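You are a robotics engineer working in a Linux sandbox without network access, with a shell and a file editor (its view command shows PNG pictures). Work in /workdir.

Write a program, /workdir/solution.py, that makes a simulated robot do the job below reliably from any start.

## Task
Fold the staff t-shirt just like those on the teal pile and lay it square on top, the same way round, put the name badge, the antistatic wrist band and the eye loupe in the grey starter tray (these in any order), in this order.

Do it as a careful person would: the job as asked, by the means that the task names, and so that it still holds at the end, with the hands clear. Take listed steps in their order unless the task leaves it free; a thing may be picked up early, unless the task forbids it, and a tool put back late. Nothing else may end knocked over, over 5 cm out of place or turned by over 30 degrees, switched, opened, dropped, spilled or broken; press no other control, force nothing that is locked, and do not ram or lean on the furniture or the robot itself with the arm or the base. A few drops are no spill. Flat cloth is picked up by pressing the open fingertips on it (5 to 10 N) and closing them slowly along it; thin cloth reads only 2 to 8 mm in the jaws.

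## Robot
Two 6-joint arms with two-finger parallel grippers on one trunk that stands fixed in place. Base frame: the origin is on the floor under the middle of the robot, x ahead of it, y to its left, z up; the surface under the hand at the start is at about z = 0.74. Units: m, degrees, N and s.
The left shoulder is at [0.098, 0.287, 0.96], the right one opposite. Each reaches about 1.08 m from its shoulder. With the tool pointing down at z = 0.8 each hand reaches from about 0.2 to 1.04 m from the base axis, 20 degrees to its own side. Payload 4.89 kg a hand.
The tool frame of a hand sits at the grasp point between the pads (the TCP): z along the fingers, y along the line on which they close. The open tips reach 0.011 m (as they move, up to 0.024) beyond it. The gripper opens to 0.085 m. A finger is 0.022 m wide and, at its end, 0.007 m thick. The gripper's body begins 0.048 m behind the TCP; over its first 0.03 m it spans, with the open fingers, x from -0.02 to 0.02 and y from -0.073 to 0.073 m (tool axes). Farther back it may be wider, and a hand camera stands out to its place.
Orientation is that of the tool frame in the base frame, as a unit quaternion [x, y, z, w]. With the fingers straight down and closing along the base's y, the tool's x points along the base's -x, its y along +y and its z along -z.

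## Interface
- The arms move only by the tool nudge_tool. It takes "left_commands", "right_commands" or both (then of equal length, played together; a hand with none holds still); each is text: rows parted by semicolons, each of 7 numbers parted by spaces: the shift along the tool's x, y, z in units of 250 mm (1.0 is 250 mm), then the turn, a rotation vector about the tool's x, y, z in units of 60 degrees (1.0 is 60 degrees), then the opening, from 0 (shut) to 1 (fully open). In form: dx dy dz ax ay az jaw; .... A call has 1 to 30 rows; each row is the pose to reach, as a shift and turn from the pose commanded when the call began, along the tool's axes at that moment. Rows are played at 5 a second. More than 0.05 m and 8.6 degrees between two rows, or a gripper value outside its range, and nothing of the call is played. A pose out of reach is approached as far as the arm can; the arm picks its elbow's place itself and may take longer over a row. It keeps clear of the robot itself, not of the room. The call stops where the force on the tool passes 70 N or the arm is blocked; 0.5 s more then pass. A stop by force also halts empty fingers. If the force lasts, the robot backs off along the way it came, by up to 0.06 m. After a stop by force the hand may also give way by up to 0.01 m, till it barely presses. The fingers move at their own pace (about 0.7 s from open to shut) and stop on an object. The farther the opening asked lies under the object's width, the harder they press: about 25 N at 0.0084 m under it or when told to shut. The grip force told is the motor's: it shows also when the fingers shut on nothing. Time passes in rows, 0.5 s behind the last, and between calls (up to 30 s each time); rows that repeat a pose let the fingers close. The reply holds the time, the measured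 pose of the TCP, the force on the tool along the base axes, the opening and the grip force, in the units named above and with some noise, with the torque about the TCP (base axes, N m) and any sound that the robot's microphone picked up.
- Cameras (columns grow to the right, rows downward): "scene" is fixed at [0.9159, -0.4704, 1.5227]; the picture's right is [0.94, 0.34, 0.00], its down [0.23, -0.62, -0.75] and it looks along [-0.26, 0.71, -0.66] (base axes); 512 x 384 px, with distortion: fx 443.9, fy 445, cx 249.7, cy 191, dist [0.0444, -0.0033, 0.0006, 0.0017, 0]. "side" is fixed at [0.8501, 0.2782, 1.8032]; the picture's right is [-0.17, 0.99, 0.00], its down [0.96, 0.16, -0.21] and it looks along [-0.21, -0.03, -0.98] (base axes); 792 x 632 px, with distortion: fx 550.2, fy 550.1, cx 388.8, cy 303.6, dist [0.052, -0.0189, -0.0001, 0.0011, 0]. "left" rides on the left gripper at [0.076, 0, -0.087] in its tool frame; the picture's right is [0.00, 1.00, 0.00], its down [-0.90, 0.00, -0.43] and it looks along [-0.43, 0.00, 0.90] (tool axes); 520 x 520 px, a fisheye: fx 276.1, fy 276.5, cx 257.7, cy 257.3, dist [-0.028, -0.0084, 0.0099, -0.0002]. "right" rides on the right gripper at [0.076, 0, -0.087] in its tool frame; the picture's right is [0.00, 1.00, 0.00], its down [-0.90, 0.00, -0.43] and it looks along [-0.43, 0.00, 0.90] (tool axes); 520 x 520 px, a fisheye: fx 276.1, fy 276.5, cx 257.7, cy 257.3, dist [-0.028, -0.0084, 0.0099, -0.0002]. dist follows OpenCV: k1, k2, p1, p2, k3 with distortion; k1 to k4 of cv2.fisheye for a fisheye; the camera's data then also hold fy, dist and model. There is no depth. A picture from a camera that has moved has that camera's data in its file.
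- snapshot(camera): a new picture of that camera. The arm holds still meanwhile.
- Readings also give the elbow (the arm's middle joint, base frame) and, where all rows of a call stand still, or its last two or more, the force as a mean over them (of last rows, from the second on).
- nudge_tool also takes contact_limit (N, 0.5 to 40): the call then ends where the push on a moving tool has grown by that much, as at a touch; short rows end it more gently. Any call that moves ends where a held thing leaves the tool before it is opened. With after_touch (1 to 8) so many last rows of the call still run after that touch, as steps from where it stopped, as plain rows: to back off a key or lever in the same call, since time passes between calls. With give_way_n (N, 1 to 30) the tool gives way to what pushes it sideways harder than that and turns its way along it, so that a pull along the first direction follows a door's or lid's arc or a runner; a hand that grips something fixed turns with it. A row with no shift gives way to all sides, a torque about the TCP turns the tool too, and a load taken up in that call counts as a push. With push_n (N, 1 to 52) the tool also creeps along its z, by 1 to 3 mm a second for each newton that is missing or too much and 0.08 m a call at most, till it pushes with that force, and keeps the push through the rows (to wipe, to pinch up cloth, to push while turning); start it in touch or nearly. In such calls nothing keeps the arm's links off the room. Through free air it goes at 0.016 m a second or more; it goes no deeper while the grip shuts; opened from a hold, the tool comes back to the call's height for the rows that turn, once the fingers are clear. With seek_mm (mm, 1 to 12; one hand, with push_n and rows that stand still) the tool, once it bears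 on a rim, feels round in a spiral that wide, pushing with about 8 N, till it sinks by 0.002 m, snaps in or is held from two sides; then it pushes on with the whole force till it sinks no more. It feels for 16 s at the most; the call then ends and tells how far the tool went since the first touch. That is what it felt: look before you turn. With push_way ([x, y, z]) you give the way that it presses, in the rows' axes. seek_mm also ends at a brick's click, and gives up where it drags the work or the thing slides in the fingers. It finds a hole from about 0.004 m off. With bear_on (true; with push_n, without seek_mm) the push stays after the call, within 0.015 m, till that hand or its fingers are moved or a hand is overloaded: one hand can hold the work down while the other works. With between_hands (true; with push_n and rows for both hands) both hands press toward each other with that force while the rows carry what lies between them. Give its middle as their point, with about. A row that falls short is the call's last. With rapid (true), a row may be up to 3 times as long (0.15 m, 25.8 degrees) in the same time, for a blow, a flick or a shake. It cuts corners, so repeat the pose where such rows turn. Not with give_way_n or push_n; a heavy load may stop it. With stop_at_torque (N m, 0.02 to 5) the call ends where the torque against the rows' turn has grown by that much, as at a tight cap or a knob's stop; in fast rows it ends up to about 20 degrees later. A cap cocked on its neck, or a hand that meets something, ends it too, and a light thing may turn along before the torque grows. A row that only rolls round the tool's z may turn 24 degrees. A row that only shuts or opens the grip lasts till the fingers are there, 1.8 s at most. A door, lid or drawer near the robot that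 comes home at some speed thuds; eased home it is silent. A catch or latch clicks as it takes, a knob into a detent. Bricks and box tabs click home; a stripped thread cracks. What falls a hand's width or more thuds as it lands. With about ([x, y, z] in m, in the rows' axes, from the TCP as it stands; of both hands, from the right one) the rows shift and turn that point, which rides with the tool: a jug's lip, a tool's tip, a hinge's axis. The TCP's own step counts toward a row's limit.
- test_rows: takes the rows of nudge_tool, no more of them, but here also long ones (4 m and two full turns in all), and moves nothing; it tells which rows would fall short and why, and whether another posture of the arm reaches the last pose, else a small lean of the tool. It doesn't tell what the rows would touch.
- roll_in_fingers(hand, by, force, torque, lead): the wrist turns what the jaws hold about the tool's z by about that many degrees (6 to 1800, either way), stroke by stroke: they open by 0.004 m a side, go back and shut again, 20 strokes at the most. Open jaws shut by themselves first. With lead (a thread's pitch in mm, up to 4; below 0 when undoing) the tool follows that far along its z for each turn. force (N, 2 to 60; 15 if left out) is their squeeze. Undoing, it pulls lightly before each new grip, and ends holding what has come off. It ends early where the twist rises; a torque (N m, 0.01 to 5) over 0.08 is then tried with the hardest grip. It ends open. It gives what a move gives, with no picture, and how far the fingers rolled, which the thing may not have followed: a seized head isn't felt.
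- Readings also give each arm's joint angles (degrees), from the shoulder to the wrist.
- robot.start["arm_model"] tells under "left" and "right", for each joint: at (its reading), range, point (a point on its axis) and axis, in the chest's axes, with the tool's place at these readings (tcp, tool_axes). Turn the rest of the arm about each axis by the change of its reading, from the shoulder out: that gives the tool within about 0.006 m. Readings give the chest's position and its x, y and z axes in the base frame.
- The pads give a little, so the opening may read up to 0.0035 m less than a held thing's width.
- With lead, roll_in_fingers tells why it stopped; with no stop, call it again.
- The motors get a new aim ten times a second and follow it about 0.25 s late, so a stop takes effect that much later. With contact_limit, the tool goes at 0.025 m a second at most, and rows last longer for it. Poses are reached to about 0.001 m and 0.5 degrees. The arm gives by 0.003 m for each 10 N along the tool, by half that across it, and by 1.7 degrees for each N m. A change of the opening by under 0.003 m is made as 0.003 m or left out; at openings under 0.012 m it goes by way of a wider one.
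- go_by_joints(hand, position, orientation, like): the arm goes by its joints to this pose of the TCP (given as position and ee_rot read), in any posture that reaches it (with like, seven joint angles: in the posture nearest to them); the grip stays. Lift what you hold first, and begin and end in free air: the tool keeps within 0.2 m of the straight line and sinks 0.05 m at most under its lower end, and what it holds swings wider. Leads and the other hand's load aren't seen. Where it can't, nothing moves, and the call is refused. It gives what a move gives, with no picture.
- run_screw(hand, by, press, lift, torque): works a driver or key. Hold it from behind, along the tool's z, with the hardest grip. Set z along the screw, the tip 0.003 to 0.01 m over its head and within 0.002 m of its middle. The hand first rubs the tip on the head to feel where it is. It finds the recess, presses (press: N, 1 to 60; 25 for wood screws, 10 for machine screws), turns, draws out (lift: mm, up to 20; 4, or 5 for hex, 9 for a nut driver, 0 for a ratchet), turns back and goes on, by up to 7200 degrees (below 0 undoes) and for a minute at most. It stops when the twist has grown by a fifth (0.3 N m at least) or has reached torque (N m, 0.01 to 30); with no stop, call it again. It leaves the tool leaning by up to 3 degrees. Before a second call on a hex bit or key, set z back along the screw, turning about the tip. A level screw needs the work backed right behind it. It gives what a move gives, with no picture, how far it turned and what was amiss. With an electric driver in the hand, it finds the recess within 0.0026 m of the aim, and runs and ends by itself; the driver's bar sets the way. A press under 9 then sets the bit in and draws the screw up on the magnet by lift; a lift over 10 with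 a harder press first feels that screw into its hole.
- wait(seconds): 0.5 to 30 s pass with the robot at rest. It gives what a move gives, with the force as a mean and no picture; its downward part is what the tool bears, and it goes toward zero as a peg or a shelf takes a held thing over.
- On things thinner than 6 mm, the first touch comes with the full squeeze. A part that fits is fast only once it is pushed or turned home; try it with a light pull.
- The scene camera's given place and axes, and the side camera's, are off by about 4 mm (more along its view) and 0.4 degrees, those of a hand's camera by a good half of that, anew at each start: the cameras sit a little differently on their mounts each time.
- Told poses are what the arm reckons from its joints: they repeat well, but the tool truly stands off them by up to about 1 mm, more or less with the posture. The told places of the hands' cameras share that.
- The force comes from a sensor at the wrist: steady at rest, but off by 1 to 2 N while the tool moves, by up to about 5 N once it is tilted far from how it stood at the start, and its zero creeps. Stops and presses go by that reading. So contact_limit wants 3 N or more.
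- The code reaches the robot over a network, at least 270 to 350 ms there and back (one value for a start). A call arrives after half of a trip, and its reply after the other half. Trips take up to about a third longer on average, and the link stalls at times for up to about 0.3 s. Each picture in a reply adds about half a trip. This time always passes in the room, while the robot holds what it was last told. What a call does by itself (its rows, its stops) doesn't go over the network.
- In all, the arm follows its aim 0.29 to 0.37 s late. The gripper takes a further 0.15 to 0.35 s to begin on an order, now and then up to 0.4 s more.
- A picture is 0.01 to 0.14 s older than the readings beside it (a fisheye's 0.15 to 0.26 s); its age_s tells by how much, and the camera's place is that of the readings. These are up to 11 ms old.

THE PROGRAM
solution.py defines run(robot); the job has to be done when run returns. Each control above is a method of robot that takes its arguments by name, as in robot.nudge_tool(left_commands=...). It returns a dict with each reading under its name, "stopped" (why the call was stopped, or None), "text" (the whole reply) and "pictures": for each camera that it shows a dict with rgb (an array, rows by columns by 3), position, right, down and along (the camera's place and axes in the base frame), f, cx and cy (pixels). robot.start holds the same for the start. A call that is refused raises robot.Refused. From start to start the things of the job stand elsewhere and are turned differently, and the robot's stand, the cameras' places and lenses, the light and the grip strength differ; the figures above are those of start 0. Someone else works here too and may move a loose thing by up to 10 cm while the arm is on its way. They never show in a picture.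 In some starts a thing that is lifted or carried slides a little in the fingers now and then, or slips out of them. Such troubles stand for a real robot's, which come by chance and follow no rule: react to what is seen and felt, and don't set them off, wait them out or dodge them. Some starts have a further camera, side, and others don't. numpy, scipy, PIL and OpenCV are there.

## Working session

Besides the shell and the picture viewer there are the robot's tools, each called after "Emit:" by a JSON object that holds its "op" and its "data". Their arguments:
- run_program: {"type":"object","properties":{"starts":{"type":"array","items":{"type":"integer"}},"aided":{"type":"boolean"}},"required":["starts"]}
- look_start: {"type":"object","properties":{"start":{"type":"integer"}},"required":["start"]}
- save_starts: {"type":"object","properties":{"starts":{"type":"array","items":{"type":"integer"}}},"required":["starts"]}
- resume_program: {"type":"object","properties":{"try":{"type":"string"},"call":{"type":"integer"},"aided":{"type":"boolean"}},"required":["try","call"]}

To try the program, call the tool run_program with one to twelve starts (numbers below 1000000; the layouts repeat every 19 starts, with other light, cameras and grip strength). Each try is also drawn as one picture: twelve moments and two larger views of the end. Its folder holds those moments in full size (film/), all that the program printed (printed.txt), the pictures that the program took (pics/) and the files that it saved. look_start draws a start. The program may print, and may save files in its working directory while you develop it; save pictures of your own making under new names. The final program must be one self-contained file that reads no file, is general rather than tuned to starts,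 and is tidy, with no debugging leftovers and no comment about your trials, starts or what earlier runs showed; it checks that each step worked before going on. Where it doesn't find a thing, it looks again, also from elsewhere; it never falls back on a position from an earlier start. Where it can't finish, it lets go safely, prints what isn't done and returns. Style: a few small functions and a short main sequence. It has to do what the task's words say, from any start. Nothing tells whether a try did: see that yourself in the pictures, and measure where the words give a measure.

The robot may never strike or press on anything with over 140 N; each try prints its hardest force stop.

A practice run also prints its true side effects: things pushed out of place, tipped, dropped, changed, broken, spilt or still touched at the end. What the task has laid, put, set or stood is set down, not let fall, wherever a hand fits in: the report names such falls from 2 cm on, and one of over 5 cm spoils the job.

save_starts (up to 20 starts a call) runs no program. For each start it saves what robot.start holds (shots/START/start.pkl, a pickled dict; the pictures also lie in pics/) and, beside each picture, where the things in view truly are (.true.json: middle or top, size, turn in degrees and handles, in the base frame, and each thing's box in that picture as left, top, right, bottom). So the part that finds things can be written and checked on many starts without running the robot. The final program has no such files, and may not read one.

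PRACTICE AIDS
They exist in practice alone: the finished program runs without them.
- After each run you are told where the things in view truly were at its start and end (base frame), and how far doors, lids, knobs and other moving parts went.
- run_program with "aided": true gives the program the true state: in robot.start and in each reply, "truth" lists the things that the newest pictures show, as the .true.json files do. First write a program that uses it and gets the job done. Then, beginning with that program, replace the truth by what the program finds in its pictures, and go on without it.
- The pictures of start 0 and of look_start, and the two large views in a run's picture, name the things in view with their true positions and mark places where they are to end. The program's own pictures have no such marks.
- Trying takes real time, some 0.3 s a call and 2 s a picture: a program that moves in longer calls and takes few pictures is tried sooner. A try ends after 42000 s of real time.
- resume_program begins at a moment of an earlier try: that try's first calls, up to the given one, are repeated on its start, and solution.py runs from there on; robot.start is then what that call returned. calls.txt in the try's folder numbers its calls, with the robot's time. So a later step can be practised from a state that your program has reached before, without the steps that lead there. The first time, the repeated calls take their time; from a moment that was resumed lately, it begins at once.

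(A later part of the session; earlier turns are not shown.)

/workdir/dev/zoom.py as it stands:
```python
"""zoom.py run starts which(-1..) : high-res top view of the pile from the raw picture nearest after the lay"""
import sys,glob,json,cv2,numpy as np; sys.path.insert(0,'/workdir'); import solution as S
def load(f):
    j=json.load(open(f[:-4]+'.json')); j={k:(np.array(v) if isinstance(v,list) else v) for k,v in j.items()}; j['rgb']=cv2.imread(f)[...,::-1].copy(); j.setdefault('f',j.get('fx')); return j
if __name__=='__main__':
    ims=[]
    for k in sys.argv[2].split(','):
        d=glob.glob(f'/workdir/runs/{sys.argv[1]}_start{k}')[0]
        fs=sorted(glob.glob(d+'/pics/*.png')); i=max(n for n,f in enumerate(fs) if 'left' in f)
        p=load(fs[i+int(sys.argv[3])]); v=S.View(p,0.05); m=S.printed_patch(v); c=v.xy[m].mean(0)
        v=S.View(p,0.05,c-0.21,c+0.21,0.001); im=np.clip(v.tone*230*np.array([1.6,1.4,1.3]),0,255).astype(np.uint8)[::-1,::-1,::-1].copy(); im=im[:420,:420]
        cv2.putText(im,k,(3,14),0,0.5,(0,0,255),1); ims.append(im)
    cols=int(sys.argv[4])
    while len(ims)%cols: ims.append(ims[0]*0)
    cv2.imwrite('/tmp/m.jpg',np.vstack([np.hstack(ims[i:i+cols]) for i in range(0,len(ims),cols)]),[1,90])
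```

```bash
cd /workdir; cat src/c_see.py
```

```text
# ---------------------------------------------------------------- seeing

def project(picture, points):
    """Pixels of base-frame points in a hand camera's fisheye picture."""
    d = points - picture['position']
    x, y, z = d @ picture['right'], d @ picture['down'], d @ picture['along']
    r = np.hypot(x, y) + 1e-9
    t = np.arctan2(r, z)
    scale = t * np.polyval([*picture['dist'][::-1], 1], t * t) / r
    return picture['cx'] + picture['f'] * x * scale, picture['cy'] + picture['fy'] * y * scale


class View:
    """A picture laid on a level plane: rows run along x and columns along y."""

    def __init__(self, picture, height=0.004, low=(0.1, -1.0), high=(1.35, 0.62), cell=CELL):
        self.picture, self.low, self.cell = picture, np.array(low), cell
        self.xy = np.stack(np.meshgrid(*[np.arange(a, b, cell) for a, b in zip(low, high)], indexing='ij'), -1)
        u, v = project(picture, np.dstack([self.xy, np.full(self.xy.shape[:2], TABLE + height)]))
        rgb = cv2.GaussianBlur(picture['rgb'].astype(np.float32), (0, 0), 0.6)
        self.rgb = cv2.remap(rgb, u.astype(np.float32), v.astype(np.float32), cv2.INTER_LINEAR) + 2
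        du, dv = (u - picture['cx']) / picture['f'], (v - picture['cy']) / picture['fy']
        self.seen = (np.hypot(du, dv) < 1.02) & (u > 2) & (u < rgb.shape[1] - 3) & (v > 2) \
            & ((dv < 0.1) | (dv < 0.45) & (np.abs(du) < 0.3))
        self.tone = self.rgb / bench_colour(picture)

    def index(self, xy):
        return np.moveaxis((np.asarray(xy) - self.low) / self.cell, -1, 0)

    def sample(self, image, xy):
        return ndimage.map_coordinates(image.astype(np.float32), self.index(xy), order=1, mode='nearest')

    def teal(self):
        red, green, blue = np.moveaxis(self.tone, -1, 0)
        return self.seen & (blue > 1.3 * red) & (blue > 1.04 * green) & (blue < 1.6 * green) & (green > 1.12 * red)

    def patches(self, without=False):
        """All teal patches, with their print and their folds' shadows filled in."""
        mask = ndimage.binary_fill_holes(morph(self.teal() & ~np.asarray(without), cv2.MORPH_CLOSE, 2))
        return morph(mask, cv2.MORPH_OPEN, 2)

    def cloth(self, without=False):
        return largest(self.patches(without))

    def lettering(self, cloth):
        """Points of the white and of the yellow line of the print."""
        red, _, blue = np.moveaxis(self.tone, -1, 0)
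        inside = morph(cloth, cv2.MORPH_ERODE, 5)
        bright = inside & (red > 1.9 * np.median(red[cloth]))
        return self.xy[bright & (blue > 0.95 * red)], self.xy[bright & (blue < 0.75 * red)]


def bench_colour(picture):
    """The colour of the bright, unclipped, cream parts of a picture: its white balance and exposure."""
    rgb = cv2.blur(picture['rgb'], (5, 5))[::4, ::4].reshape(-1, 3).astype(float) + 2
    red, green, blue = rgb.T
    cream = (rgb.max(1) < 252) & (red > 0.85 * green) & (red < 1.22 * green) & (blue < 0.97 * green) & (green > 60)
    if cream.sum() < 50:
        return np.array([200.0, 190.0, 160.0])
    return np.median(rgb[cream & (green >= np.median(green[cream]))], axis=0)


def morph(mask, operation, radius):
    disc = cv2.getStructuringElement(cv2.MORPH_ELLIPSE, (2 * radius + 1,) * 2)
    return cv2.morphologyEx(mask.astype(np.uint8), operation, disc) > 0


def largest(mask):
    labels, count = ndimage.label(mask)
    return labels == 1 + np.argmax(np.bincount(labels.ravel())[1:]) if count else mask


def depth_inside(view, mask):
    """Signed distance to a mask's outline, positive inside."""
    return (ndimage.distance_transform_edt(mask) - ndimage.distance_transform_edt(~mask) - (mask - 0.5)) * view.cell


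class Frame:
    """Where a shirt lies: the point between its collar's tips, and the heading from there to its hem."""

    def __init__(self, origin, down):
        self.origin, self.down = np.array(origin, float), down
        self.axes = np.array([ray(down - 90), ray(down)])

    def world(self, uv):
        return self.origin + np.asarray(uv) @ self.axes

    def local(self, xy):
        return (np.asarray(xy) - self.origin) @ self.axes.T


def mirrored(corners):
    return [(-u, v) for u, v in corners[::-1]]


def match_outline(view, cloth, blind, corners, guess, shift, turn, unseen=0.008):
    """Fit a stretch of the shirt's outline to the cloth's; returns its Frame and the mean miss."""
    points, depths = [], []
    for a, b in zip(np.array(corners[:-1]), np.array(corners[1:])):
        inward = unit([a[1] - b[1], b[0] - a[0]])
        for t in np.linspace(0, 1, int(np.linalg.norm(b - a) / 0.012) + 3)[1:-1]:
            points += [a + (b - a) * t + inward * depth for depth in (-0.008, 0.008)]
            depths += [-0.008, 0.008]
    middle = np.mean(points, axis=0)
    points, depth = np.array(points) - middle, np.where(blind, np.nan, depth_inside(view, cloth))
    centre, down, step = guess.world(middle), guess.down, 0.012
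    while step > 0.0005:
        grid = np.arange(-shift, shift + 1e-6, step)
        centres = centre + np.stack(np.meshgrid(grid, grid), -1).reshape(-1, 1, 2)
        trials = []
        for angle in down + np.arange(-turn, turn + 1e-6, step * 250):
            rows, columns = np.rint(view.index(centres + Frame((0, 0), angle).world(points))).astype(int)
            found = depth[rows.clip(0, depth.shape[0] - 1), columns.clip(0, depth.shape[1] - 1)]
            miss = np.nan_to_num(np.minimum(np.abs(found - depths), 0.02), nan=unseen).mean(1)
            trials.append((miss.min(), angle, *centres[miss.argmin(), 0]))
        miss, down, *centre = min(trials)
        shift, turn, step = step, step * 250, step / 3
    return Frame(centre - Frame((0, 0), down).world(middle), down), miss


def front_edge(view):
    """The x at which the bench top begins."""
    red, green, _ = np.moveaxis(view.tone, -1, 0)
    top = view.seen & (green > 0.6) & (red < 1.15 * green) | view.teal()
    share = (top - 0.5 * view.seen)[:, np.abs(view.xy[0, :, 1]) < 0.4].sum(1)
    return view.xy[np.convolve(share, [1] * 12 + [-1] * 12, 'same').argmax(), 0, 0]


def lobe(view, cloth, allowed):
    """A spot just inside the cloth's most protruding part, and the heading across that part."""
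    bulk = depth_inside(view, cloth) > 0.7 * depth_inside(view, cloth).max()
    out = ndimage.distance_transform_edt(~bulk) * cloth * allowed
    if not out.any():
        raise Trouble('the shirt is not to be seen')
    return tip_of(view, cloth, view.xy[np.unravel_index(out.argmax(), out.shape)])


def cuff_of(view, cloth, blind):
    """The tip of a sleeve that lies open, if there is one."""
    if cloth.sum() * view.cell ** 2 < 0.1:
        return None
    guess = Frame(view.xy[cloth].mean(0), 0)
    fitted = [(*match_outline(view, cloth, blind, corners, guess, 0.42, 180, 0.02), side)
              for corners, side in ((SLEEVE, 1), (mirrored(SLEEVE), -1))]
    shirt, miss, side = min(fitted, key=lambda fit: fit[1])
    note('sleeve', miss); cuff_of.miss = miss, shirt.world(SLEEVE if side > 0 else mirrored(SLEEVE))  # DBG
    return tip_of(view, cloth, shirt.world((side * (CUFF_TOP[0] + 0.03), CUFF_TOP[1]))) if miss < 0.0085 else None


def tip_of(view, cloth, toward):
    """A spot just inside the end of the cloth that is nearest to a place, and the heading across that end."""
    points = view.xy[cloth]
    if not len(points):
        raise Trouble('the shirt is not to be seen')
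    end = points[np.linalg.norm(points - toward, axis=1).argmin()]
    inward = unit(points[np.linalg.norm(points - end, axis=1) < 0.05].mean(0) - end)
    return end + 0.018 * inward, heading(inward) + 90


def printed_patch(view):
    """The teal patch that shows the most print."""
    labels, _ = ndimage.label(view.patches())
    patches = [labels == i for i in np.nonzero(np.bincount(labels.ravel()) * view.cell ** 2 > 0.03)[0] if i]
    if not any(all(map(len, view.lettering(patch))) for patch in patches):
        raise Trouble('the pile is not to be seen')
    return max(patches, key=lambda patch: len(view.lettering(patch)[0]))


def middle_of_pile(picture):
    view = View(picture, 0.04)
    return view.xy[printed_patch(view)].mean(0)


def edge(frame, points, axis, sign, span):
    """Where cloth ends along one axis of a frame (the top end if sign is 1), at both ends of a span of the other."""
    local, stations = frame.local(points), np.linspace(*span, 15)
    ends = [(s, sign * np.max(sign * local[close, axis]))
            for s in stations if (close := np.abs(local[:, 1 - axis] - s) < 0.004).any()]
    if len(ends) < 8:
        raise Trouble('an edge of the shirt is not where it should be')
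    slope, offset, *_ = stats.theilslopes(*np.transpose(ends)[::-1], method='joint')
    return offset + slope * np.array(span)


class Pile:
    """The pile's top: its height, its size and a Frame at its middle that points from collar to fold."""

    def __init__(self, picture, height):
        view = View(picture, height - 0.005)
        mask = printed_patch(view)
        white, yellow = (points.mean(0) for points in view.lettering(mask))
        centre, _, angle = cv2.minAreaRect(view.xy[mask].astype(np.float32))
        self.frame = Frame(centre, angle + 90 * round((heading(yellow - white) - angle) / 90))
        self.height, self.size = height, np.ptp(self.frame.local(view.xy[mask]), axis=0)
        self.follow(picture, centre)
        self.home = self.frame

    def follow(self, picture, guess):
        """Find the pile again near a place, by its sides and its fold."""
        view = View(picture, self.height - 0.005)
        outline = np.array([(1, -0.7), (1, 1), (-1, 1), (-1, -0.7)]) * self.size / 2
        self.frame, miss = match_outline(view, view.patches(), ~view.seen, outline, Frame(guess, self.frame.down), 0.12, 15)
        note('pile', miss)  # DBG

    def covers(self, xy, margin):
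        return (np.abs(self.frame.local(xy)) < self.size / 2 + margin).all(-1)
```

```bash
cd /workdir; cat src/e_things.py src/f_main.py; cat dev/build.py dev/ed.py
```

```text
# ---------------------------------------------------------------- the small things

class Thing(NamedTuple):
    width: float      # between the jaws
    height: float
    mark: tuple       # size of the part by which it is recognised
    contrast: float   # how much that part stands out at least
    slot: tuple = ()  # its place in the tray


TRAY = Thing(0.13, 0.03, (0.138, 0.198), 0.45)
THINGS = {'name badge': Thing(0.024, 0.016, (0.024, 0.07), 0.63, (-0.029, -0.048)),
          'wrist band': Thing(0.056, 0.019, (0.056, 0.056), 0.3, (0.014, 0.012)),
          'eye loupe': Thing(0.037, 0.034, (0.024, 0.024), 0.5, (-0.016, 0.065))}
CARRY = 0.04          # how high above its place in the tray a small thing is carried


def likeness(view, name, in_tray):
    """How much each spot looks like this thing's mark."""
    red, green, blue = np.moveaxis(view.tone, -1, 0)
    if name == 'wrist band':
        return np.clip((blue / green - 1.2) / 0.5, 0, 1)
    if name == 'eye loupe':
        return np.clip((blue / red - 1.17) / 0.08, 0, 1) * np.clip(green / 0.15 - 2, 0, 1) * (blue > green)
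    if in_tray:
        return 2 * np.log(ndimage.grey_closing(green, 7))
    coolness = np.where((green < 1.12 * red) & (green > 0.3), blue / red, 1)
    if name == 'name badge':
        coolness /= cv2.medianBlur(np.clip(150 * coolness, 1, 255).astype(np.uint8), 71) / 150
    return np.clip((coolness - 1.02) / 0.08, 0, 1)


def stencil(name, angle, cell):
    """Weights that compare a thing's mark, turned by an angle, with what lies around it."""
    size = np.array(THINGS.get(name, TRAY).mark)
    half = int((np.hypot(*size) / 2 + 0.012) / cell)
    grid = np.stack(np.mgrid[-half:half + 1, -half:half + 1], -1) * cell
    out = (np.abs(Frame((0, 0), angle).local(grid)) - size / 2).max(-1)
    if size[0] == size[1]:
        out = np.linalg.norm(grid, axis=-1) - size[0] / 2
    if name == 'wrist band':
        out = np.maximum(out, -0.006 - out)
    inside, around = out <= 0, (out > 0) & (out < 0.01)
    return inside / inside.sum() - around / around.sum()


def find(picture, name, centre, reach, tray=None, in_tray=False):
    """The Frame of a thing within reach of a place, outside a tray or in it; None if it is not there."""
    thing, cell = THINGS.get(name, TRAY), 0.001 if name in THINGS else CELL
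    view = View(picture, thing.height, np.subtract(centre, reach + 0.11), np.add(centre, reach + 0.11), cell)
    score = likeness(view, name, in_tray).astype(np.float32) * view.seen
    allowed = (np.abs(view.xy - centre) < reach).all(-1)
    if tray:
        out = (np.abs(tray.local(view.xy)) - np.array(TRAY.mark) / 2).max(-1)
        allowed &= out < -0.01 if in_tray else out > 0.008
    trials = []
    for angle in range(0, 180, 2) if thing.mark[0] < thing.mark[1] else [90]:
        contrast = cv2.GaussianBlur(cv2.filter2D(score, -1, stencil(name, angle, cell)), (0, 0), 1) * allowed
        trials.append((contrast.max(), angle, *view.xy.reshape(-1, 2)[contrast.argmax()]))
    contrast, angle, *middle = max(trials)
    find.contrast, find.frame = contrast, Frame(middle, angle)  # DBG
    note(name, in_tray, contrast, np.array(middle), angle)  # DBG
    return Frame(middle, angle) if contrast > thing.contrast else None


def survey_things(arms, front):
    """The tray, and each thing that is not in it with its Frame, or None if it is not seen from anywhere."""
    for x, y, height in (0.27, 0.26, 0.3), (0.16, 0.2, 0.24), (0.36, 0.2, 0.24):
        picture = arms.look('left', (front + x, y), height)
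        tray, outside = find(picture, 'tray', (front + 0.3, 0.29), 0.24), dict.fromkeys(THINGS)
        for name in THINGS if tray else ():
            outside[name] = find(picture, name, (front + 0.27, 0.29), 0.25, tray)
            if not outside[name] and find(picture, name, tray.origin, 0.11, tray, in_tray=True):
                del outside[name]
        if not outside or any(outside.values()):
            break
    return tray, outside


def holding(thing, xy, floor, yaw, tilt, lean):
    """The pose of a hand that has a thing between its pads, with the fingertips just clear of the floor."""
    rot = tool(yaw, tilt, yaw) * Rotation.from_euler('x', lean, degrees=True)
    across, closing, along = rot.as_matrix().T
    low = 0.002 + 0.011 * abs(across[2]) + (thing.width / 2 + 0.012) * abs(closing[2])
    return above(xy, floor + thing.height / 2) + along * (low - thing.height / 2) / along[2], rot


def plan_carry(name, lying, tray, turn):
    """The least leaning pair of poses in which the left hand can take a thing and set it in the tray."""
    thing = THINGS[name]
    yaws = [lying.down - 180, lying.down] if thing.mark[0] < thing.mark[1] else [turn - 90]
    choices = [(abs(tilt) + 3 * abs(lean) + abs(yaw + 90) / 10, yaw, tilt, lean)
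               for yaw in yaws for tilt in range(-54, 1, 3) for lean in range(-21, 22, 3)]
    for _, yaw, tilt, lean in sorted(choices):
        take = holding(thing, lying.origin, 0, yaw, tilt, lean)
        put = holding(thing, tray.world(thing.slot), 0.004, tray.down - 180, tilt, lean)
        if all(fits('left', p + [0, 0, lift], rot) for p, rot in (take, put) for lift in (0, 0.1)):
            return take, put
    raise Trouble(f'the {name} is out of reach')


def approach(arms, name, lying, tray, turn):
    """Hover over a thing until it is seen to lie where the hand is about to take it; returns the two poses."""
    for _ in range(3):
        (p, rot), _ = plan_carry(name, lying, tray, turn)
        arms.go({'left': dict(at=p - rot.apply([0, 0, 0.02]) + [0, 0, 0.1], rot=rot, jaw=1)}, {'rows': 2})
        was, lying = lying, find(arms.picture('left'), name, lying.origin, 0.12, tray)
        if not lying:
            break
        if np.linalg.norm(lying.origin - was.origin) < 0.02:
            return plan_carry(name, lying, tray, turn)
    raise Trouble(f'the {name} is no longer where it was')


def set_down(arms, p, rot):
    """Carry the held thing over a pose and lower it until it touches; returns how far above the pose that was."""
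    arms.go({'left': dict(at=[*arms.place('left')[:2], p[2] + CARRY], rot=arms.rot('left')), 'step': 0.02},
            {'left': dict(at=p + [0, 0, CARRY], rot=rot), 'step': 0.025}, {'rows': 2})
    arms.go({'left': dict(at=p - [0, 0, 0.004], rot=rot), 'step': 0.004}, contact_limit=3.5)
    return arms.place('left')[2] - p[2]


def put_in_tray(arms, name, lying, tray, turn):
    width = THINGS[name].width
    take, put = approach(arms, name, lying, tray, turn)
    arms.go({'left': dict(at=take[0] + [0, 0, 0.04], rot=take[1], jaw=min(1, (width + 0.026) / 0.085)), 'rows': 4})
    if arms.go({'left': dict(at=take[0], rot=take[1]), 'step': 0.005}, contact_limit=6):
        raise Trouble(f'something is in the way of the fingers at the {name}')
    arms.go({'left': dict(jaw=(width - 0.012) / 0.085), 'rows': 4})
    if abs(arms.width('left') - width) > 0.008:
        raise Trouble(f'the {name} is not in the jaws')
    if set_down(arms, *put) > 0.02:
        set_down(arms, *take)
        raise Trouble(f'something is in the way of the {name} in the tray')
    arms.let_go('left', opening=(width + 0.012) / 0.085)


def fill_tray(arms, front):
    """Put the small things in the tray; returns the names of those that are not seen in it in the end."""
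    tries = dict.fromkeys(THINGS, 0)
    while True:
        tray, outside = survey_things(arms, front)
        name = min((name for name in outside if outside[name] and tries[name] < 5), key=tries.get, default=None)
        if not name:
            return list(outside)
        try:
            put_in_tray(arms, name, outside[name], tray, (0, 0, 40, -40, 75)[tries[name]])
        except Trouble as trouble:
            print(f'{name}: {trouble}')
            arms.let_go('left', opening=min(1, max(arms.width('left'), THINGS[name].width) / 0.085 + 0.15))
        tries[name] += 1


# ---------------------------------------------------------------- the job

import os  # DBG
START = int(os.getcwd().split('start')[-1]) if 'start' in os.getcwd() else 0  # DBG
V = dict(goal=(0.165, 0.177)[START // 19 % 2], gap=0.08, bite=0.035, follow=0.036)  # DBG
V.update((dict(past=0.025, low=0, opening=0.6, comb=0.035), dict(past=0.04, low=0, opening=0.45, comb=0.015))[START // 38 % 2])  # DBG


def tried(step, *arguments):
    """Run a step; returns whether it worked, and tells why if it did not."""
    try:
        step(*arguments)
        return True
    except Trouble as trouble:
        print(f'{step.__name__}: {trouble}')
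        return False


def fold_shirt(arms, bench):
    """Fold the shirt onto the pile, starting afresh after a mishap; returns whether that worked."""
    for _ in range(4):
        if tried(fold_onto_pile, arms, bench):
            return True
        any(tried(put_down, arms, bench) for _ in range(2))
        if arms.state['time_s'] > 130: break  # DBG
    return False


def run(robot):
    arms, undone = Arms(robot), ['t-shirt', 'pile', *THINGS]
    try:
        bench = Bench(arms)
        if fold_shirt(arms, bench):
            undone.remove('t-shirt')
        if any(tried(move_pile, arms, bench.pile, bench.pile.home.origin) for _ in range(2)):
            undone.remove('pile')
        report(arms, bench.pile, 'home')  # DBG
        outside = fill_tray(arms, bench.front)
        undone = [name for name in undone if name in outside or name not in THINGS]
    except Trouble as trouble:
        print(trouble)
        tried(arms.let_go, *SIDE)
    print(f'Not in place: {", ".join(undone)}.' if undone else 'The job is done.')
import sys,re
def build(parts,final=False,out='/workdir/solution.py'):
    s=''.join(open('/workdir/src/'+p+'.py').read() for p in parts)
    if final:
        s=re.sub(r'# DBG-BEGIN.*?# DBG-END\n\n\n','',s,flags=re.S)
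        s=''.join(l for l in s.splitlines(True) if not l.rstrip().endswith('# DBG'))
    open(out,'w').write(s.rstrip()+'\n')
if __name__=='__main__':
    a=sys.argv[1:]; final='--final' in a; a=[x for x in a if x!='--final']; build(['a_head','dbg']+a,final)
def sub(path, old, new):
    s=open(path).read(); assert s.count(old)==1,(path,old,s.count(old)); open(path,'w').write(s.replace(old,new))
def between(path, a, b, new):
    s=open(path).read(); i=s.index(a); j=s.index(b,i+1) if b else len(s); open(path,'w').write(s[:i]+new+s[j:])
c='/workdir/src/c_see.py'; d='/workdir/src/d_shirt.py'; b='/workdir/src/b_arm.py'; x='/workdir/src/x6.py'; m='/workdir/dev/m1.py'
```

```bash
cd /workdir; sed -n '/^def fold_over/,/^def report/p' dev/d_shirt_038.py | head -190; echo ------; cat dev/p1.py; echo -----; cat src/x9.py; echo ----; sed -n '/^def run/,$p' runs/038_start487/solution.py; cat runs/038_start487/printed.txt
```

```text
def fold_over(arms, goals, height, comb, lean=0):
    """Carry pinched cloth up over its crease and down to the goals, the left hand leaning as asked; leave it there."""
    up, down = {'step': 0.033}, {'step': 0.03}
    for hand, goal in goals.items():
        start, tilt = arms.place(hand)[:2], lean * (hand == 'left')
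        up[hand] = dict(at=above((start + goal) / 2, 0.44 * np.linalg.norm(goal - start)), tilt=tilt)
        down[hand] = dict(at=above(goal, height), tilt=tilt)
    arms.go(up, down)
    arms.check(*goals)
    arms.let_go(*goals, opening=0.5, comb=comb)


def fold_side(arms, bench):
    """Fold the flat shirt's far side and sleeve onto its back; returns a Frame at the middle of the strip."""
    view, cloth, blind = bench.shirt_in(survey(arms, (bench.near + 0.19, bench.left - 0.42)))
    side = [*SLEEVE, HEM, (-0.05, HEM[1])]
    shirt, miss = match_outline(view, cloth, blind, side, Frame((bench.near + 0.14, bench.left - 0.69), 90), 0.07, 12)
    show('flat', view, cloth, [shirt.world(side)])  # DBG
    width, span = bench.pile.size[0] - 0.01, (0.08, 0.62)
    crease = edge(shirt, view.xy[cloth], 0, -1, span)
    log('flat', miss, round(shirt.down), 'crease', crease)  # DBG
    if miss > 0.009 or len(view.lettering(cloth)[0]) > 60 or np.abs(crease + width / 2).max() > 0.05:
        raise Trouble('the shirt does not lie flat on its face')
    ends = shirt.world(np.transpose([crease + width / 2, span]))
    strip = Frame(ends.mean(0), heading(ends[1] - ends[0]))
    cuff, across = tip_of(view, cloth, shirt.world(np.add(CUFF_TOP, (0.08, -0.015))))
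    corner, _ = tip_of(view, cloth, shirt.world(np.add(HEM, 0.06)))
    arms.yaw.update(left=-90, right=0)
    arms.pinch(left=(above(corner, 0.004), strip.down + 90), right=(above(cuff, 0.004), across))
    goals = {hand: strip.world(strip.local(spot) * (-1, 1) + (width + slack, 0))
             for hand, spot, slack in (('left', corner, 0), ('right', cuff, 0.055))}
    fold_over(arms, goals, 0.018, -0.04 * strip.axes[0])
    return strip


class Folded:
    """A folded shirt as it is seen: a Frame at its middle, its widths at both ends, its length and its flaws."""

    def __init__(self, view, cloth, guess):
        self.points, self.frame = view.xy[cloth], guess
        for _ in range(3):
            top, bottom = np.percentile(self.frame.local(self.points)[:, 1], (0.15, 99))
            span = top + 0.07, bottom - 0.03
            low, high = (edge(self.frame, self.points, 0, sign, span) for sign in (-1, 1))
            end = edge(self.frame, self.points, 1, 1, (low[1] + 0.03, high[1] - 0.03))
            slant = np.degrees(np.diff(low + high)[0] / np.diff(span)[0] / 2)
            self.frame = Frame(self.frame.world((np.mean([low, high]), (top + end.mean()) / 2)), self.frame.down - slant)
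        self.widths, self.length, self.skew = high - low, end.mean() - top, end[1] - end[0]
        self.sticking = (np.abs(self.frame.local(self.points)) - (self.widths.mean() / 2, self.length / 2)).max()
        self.letters = np.vstack(view.lettering(cloth))

    def sides(self, v):
        """Where the left hand and the right pinch it at this level."""
        signs = np.array([-1, 1]) * np.sign(self.frame.axes[0] @ (1, -1))
        return np.array([edge(self.frame, self.points, 0, sign, (v - 0.02, v + 0.02)).mean() - sign * INSET for sign in signs])

    def shoulder(self, u):
        """The level at which it begins, this far from its middle line."""
        across, along = self.frame.local(self.points).T
        return along[np.abs(across - u) < 0.006].min()


def look_at(arms, bench, guess, tag):
    view, cloth, _ = bench.shirt_in(survey(arms, (guess.origin[0] + 0.03, guess.origin[1]), 0.42), 0.01)
    show(tag, view, cloth)  # DBG
    folded = Folded(view, cloth, guess)
    log(tag, round(folded.frame.down), 'w', folded.widths, 'l', folded.length, 'skew', folded.skew, 'out', folded.sticking)  # DBG
    return folded


def fold_shoulders(arms, strip):
    """Fold the strip's shoulders over its hem; returns a Frame at about the middle of what that makes.

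    Lifting the shoulders first draws the hem back from the lane's end, which leaves room for the collar.
    """
    half, frame = strip.length / 2, strip.frame
    spots = {hand: (u, strip.shoulder(u) + 0.022) for hand, u in zip(SIDE, strip.sides(0.1 - half))}
    log('shoulders', np.array(list(spots.values())) + (0, half))  # DBG
    arms.pinch(0.55, 0.003, **{hand: (above(frame.world(spots[hand]), 0.007), frame.down + turn)
                               for hand, turn in zip(SIDE, (-50, 0))})
    arms.go({hand: dict(at=arms.place(hand) + [0, 0, 0.25], tilt=27 * (hand == 'left')) for hand in SIDE} | {'step': 0.03})
    shift = strip.sides(half - 0.1).mean() - np.mean([u for u, _ in spots.values()])
    goals = {hand: frame.world((u + shift - 0.003 * SIDE[hand], -v - V['short'])) for hand, (u, v) in spots.items()}
    arms.yaw.update(left=0)
    fold_over(arms, goals, 0.025, 0.06 * frame.axes[1], 15)
    return Frame(frame.world((0, half - 0.2)), frame.down - 180)


def pile_place(bench, folded):
    """Where the pile is beside the folded shirt, with its far corners in the left hand's reach."""
    y = folded.frame.origin[1] - (folded.length + bench.pile.size[0]) / 2 - 0.035
    x, home = np.sqrt(0.95 ** 2 - (0.3 - y) ** 2) - 0.06, bench.pile.home.origin[0]
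    return np.array([np.clip(x, home - 0.09, home), y])


def abreast(middle, across, span, height, step=0.03, tilt=15, toward=None):
    """A leg that takes both hands to the ends of a level bar, which points from the left hand to the right."""
    half = span / 2 * ray(across)
    return {'left': dict(at=above(middle - half, height), yaw=across, tilt=tilt, toward=toward),
            'right': dict(at=above(middle + half, height), yaw=across), 'step': step}


def lay_on_pile(arms, pile, folded):
    """Carry the folded shirt by its shoulders and the hem under them, and lay it with its collar past the pile's end.

    Returns how far along the pile its fold then lies.
    """
    gap, drop = V['gap'], 0.66 - folded.length - V['bite']     # the hem's half, less what the jaws gather of it
    v = folded.length / 2 - drop - gap / 2
    us = folded.sides(v + 0.02)
    arms.pinch(gap / 0.085, 0.003, **{hand: (above(folded.frame.world((u, v)), 0.014), folded.frame.down) for hand, u in zip(SIDE, us)})
    span, first, last = np.ptp(us), wrap(folded.frame.down + 90), wrap(pile.frame.down + 90)
    end, high = 0.008 - pile.size[1] / 2, pile.height + drop + 0.06
    lifted, start = folded.frame.world((us.mean(), v + 0.1)), pile.frame.world((0, end + drop + 0.024))
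    arms.go(abreast(folded.frame.world((us.mean(), v + 0.06)), first, span, 0.17), abreast(lifted, first, span, high), {'rows': 3})
    arms.check('left', 'right')
    arms.picture('scene')  # DBG
    arms.go(*[abreast(lifted + (start - lifted) * t, first + (last - first) * t, span, high) for t in np.linspace(0, 1, 4)], {'rows': 5})
    arms.check('left', 'right')
    arms.go(*[abreast(pile.frame.world((0, end + short)), last, span, pile.height + height, 0.022)
              for short, height in ((drop + 0.024, drop + 0.01), (drop - 0.06, drop - 0.05), (0.03, 0.075), (0, 0.03))])
    arms.check('left', 'right')
    arms.let_go('left', 'right', opening=0.6)
    return end + drop


def draw_back(arms, pile, folded, level):
    """Draw the shirt on the pile back by its fold, which pulls its shoulders out flat, until it lies square."""
    span, across = folded.widths[1] - 2 * INSET, wrap(pile.frame.down + 90)
    arms.yaw.update(left=across, right=across)
    arms.pinch(0.6, 0.003, **{hand: (above(pile.frame.world((SIDE[hand] * span / 2, level - 0.018)), pile.height + 0.012),
                                     pile.frame.down - 180) for hand in SIDE})
    goal = pile.size[1] / 2 - 0.023 + (folded.length - 0.376) / 2
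    arms.go(*[abreast(pile.frame.world((0, v)), across, span, pile.height + height, 0.02, 27, across - 60)
              for v, height in ((level, 0.035), (goal - 0.02, 0.032), (goal, 0.02))])
    arms.check('left', 'right')
    arms.let_go('left', 'right', opening=0.5, comb=0.025 * pile.frame.axes[1])


def report(arms, pile):  # DBG
------
import sys,glob,cv2,numpy as np; sys.path.insert(0,'/workdir'); sys.path.insert(0,'/workdir/dev'); import solution as S
from zoom import load
from z4 import reports
from len import entries
ims=[]
for k in '532 540 574 577 583 590'.split():
    d=f'/workdir/runs/042_start{k}'
    E={e['tag']:e for e in entries(d) if e['tag']}
    for tag,f,fr,sz,h in reports(d):
        if tag!='past': continue
        view=S.View(load(f),h+0.015)
        us,vs=np.arange(-0.18,0.18,0.002),np.arange(-0.28,0.22,0.002)
        xy=fr.world(np.stack(np.meshgrid(us,vs),-1))
        g=view.sample(np.log(view.rgb[...,2]),xy)
        c=E[tag]['c']; l=fr.local(c[:,:2]); l=l[np.argsort(l[:,1])[2:]]
        out=[]
        for a,b in((0.05,0.12),(-0.03,0.03),(-0.12,-0.05)):
            p=np.median(g[:,(us>a)&(us<b)],axis=1); s=np.convolve(p,[-1/3]*3+[0]+[1/3]*3,'same')
            m=(vs>-0.02)&(vs<0.15); out.append((round(vs[m][s[m].argmax()],3),round(s[m].max(),2),round(s[m].min(),2)))
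        print(k,np.array(out).tolist(),'true',l.round(3).tolist())
        im=np.clip((g-np.median(g[60:200,40:140]))*400+128,0,255).astype(np.uint8)[:,::-1]; ims.append(cv2.resize(im,None,fx=1.4,fy=1.4))
cv2.imwrite('/tmp/m.jpg',np.hstack(ims))
-----
V = dict()


def draw_shoulders(arms, pile, v, way, opening):
    across, span = wrap(pile.frame.down + 90), 0.228
    arms.yaw.update(left=across, right=across)
    arms.pinch(opening, 0.001, **{hand: (above(pile.frame.world((SIDE[hand] * span / 2, v)), pile.height + 0.014), pile.frame.down) for hand in SIDE})
    arms.go(*[abreast(pile.frame.world((0, v - shift)), across, span, pile.height + height, 0.015)
              for shift, height in ((0.01, 0.03), (way - 0.01, 0.03), (way, 0.016))])
    arms.check('left', 'right')
    arms.let_go('left', 'right', opening=opening)


def run(robot):
    arms = Arms(robot)
    pile = Pile.__new__(Pile)
    pile.height, pile.size, pile.frame = 0.038, np.array([0.284, 0.356]), Frame((0.644, -0.338), 181.3)
    draw_shoulders(arms, pile, -0.088, 0.06, 0.35)
    report(arms, pile, 'drawn')
----
def run(robot):
    arms = Arms(robot)
    pile = Pile.__new__(Pile)
    pile.height, pile.size, pile.frame = 0.038, np.array([0.284, 0.356]), Frame((0.753, -0.632), 181)
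    pile.home = pile.frame
    bench = Bench.__new__(Bench)
    bench.front, bench.left, bench.near, bench.pile = 0.526, 0.225, 0.581, pile
    strip = look_at(arms, bench, Frame((0.70, -0.11), 88), 'strip')
    folded = look_at(arms, bench, fold_shoulders(arms, strip), 'double')
    place, home = pile_place(bench, folded), bench.pile.home.origin
    for goal in (home[0], place[1]), place:
        slide_pile(arms, bench.pile, goal)
    log('pile', pile.frame.origin, pile.frame.down, folded.frame.origin)
    level = lay_on_pile(arms, bench.pile, folded)
    report(arms, bench.pile)
    draw_back(arms, bench.pile, folded, level)
    report(arms, bench.pile)
strip 88 w [0.265, 0.269] l 0.673 skew -0.0 out 0.01
shoulders [[-0.11, 0.029], [0.111, 0.032]]
pinch 5.6 4.0
double -92 w [0.312, 0.292] l 0.349 skew -0.006 out 0.017
slid [-0.012, 0.007] 183.0
slid [-0.016, 0.012] 180.3
pile [0.647, -0.32] 180.333 [0.702, 0.019]
pinch 6.8 7.6
laid over [0.022, 0.038] [0.014, -0.001] print [0.022, -0.058] 1
pinch 2.0 5.6
again 4.0
laid over [0.027, -0.009] [0.022, 0.005] print [0.018, 0.038] 5
```

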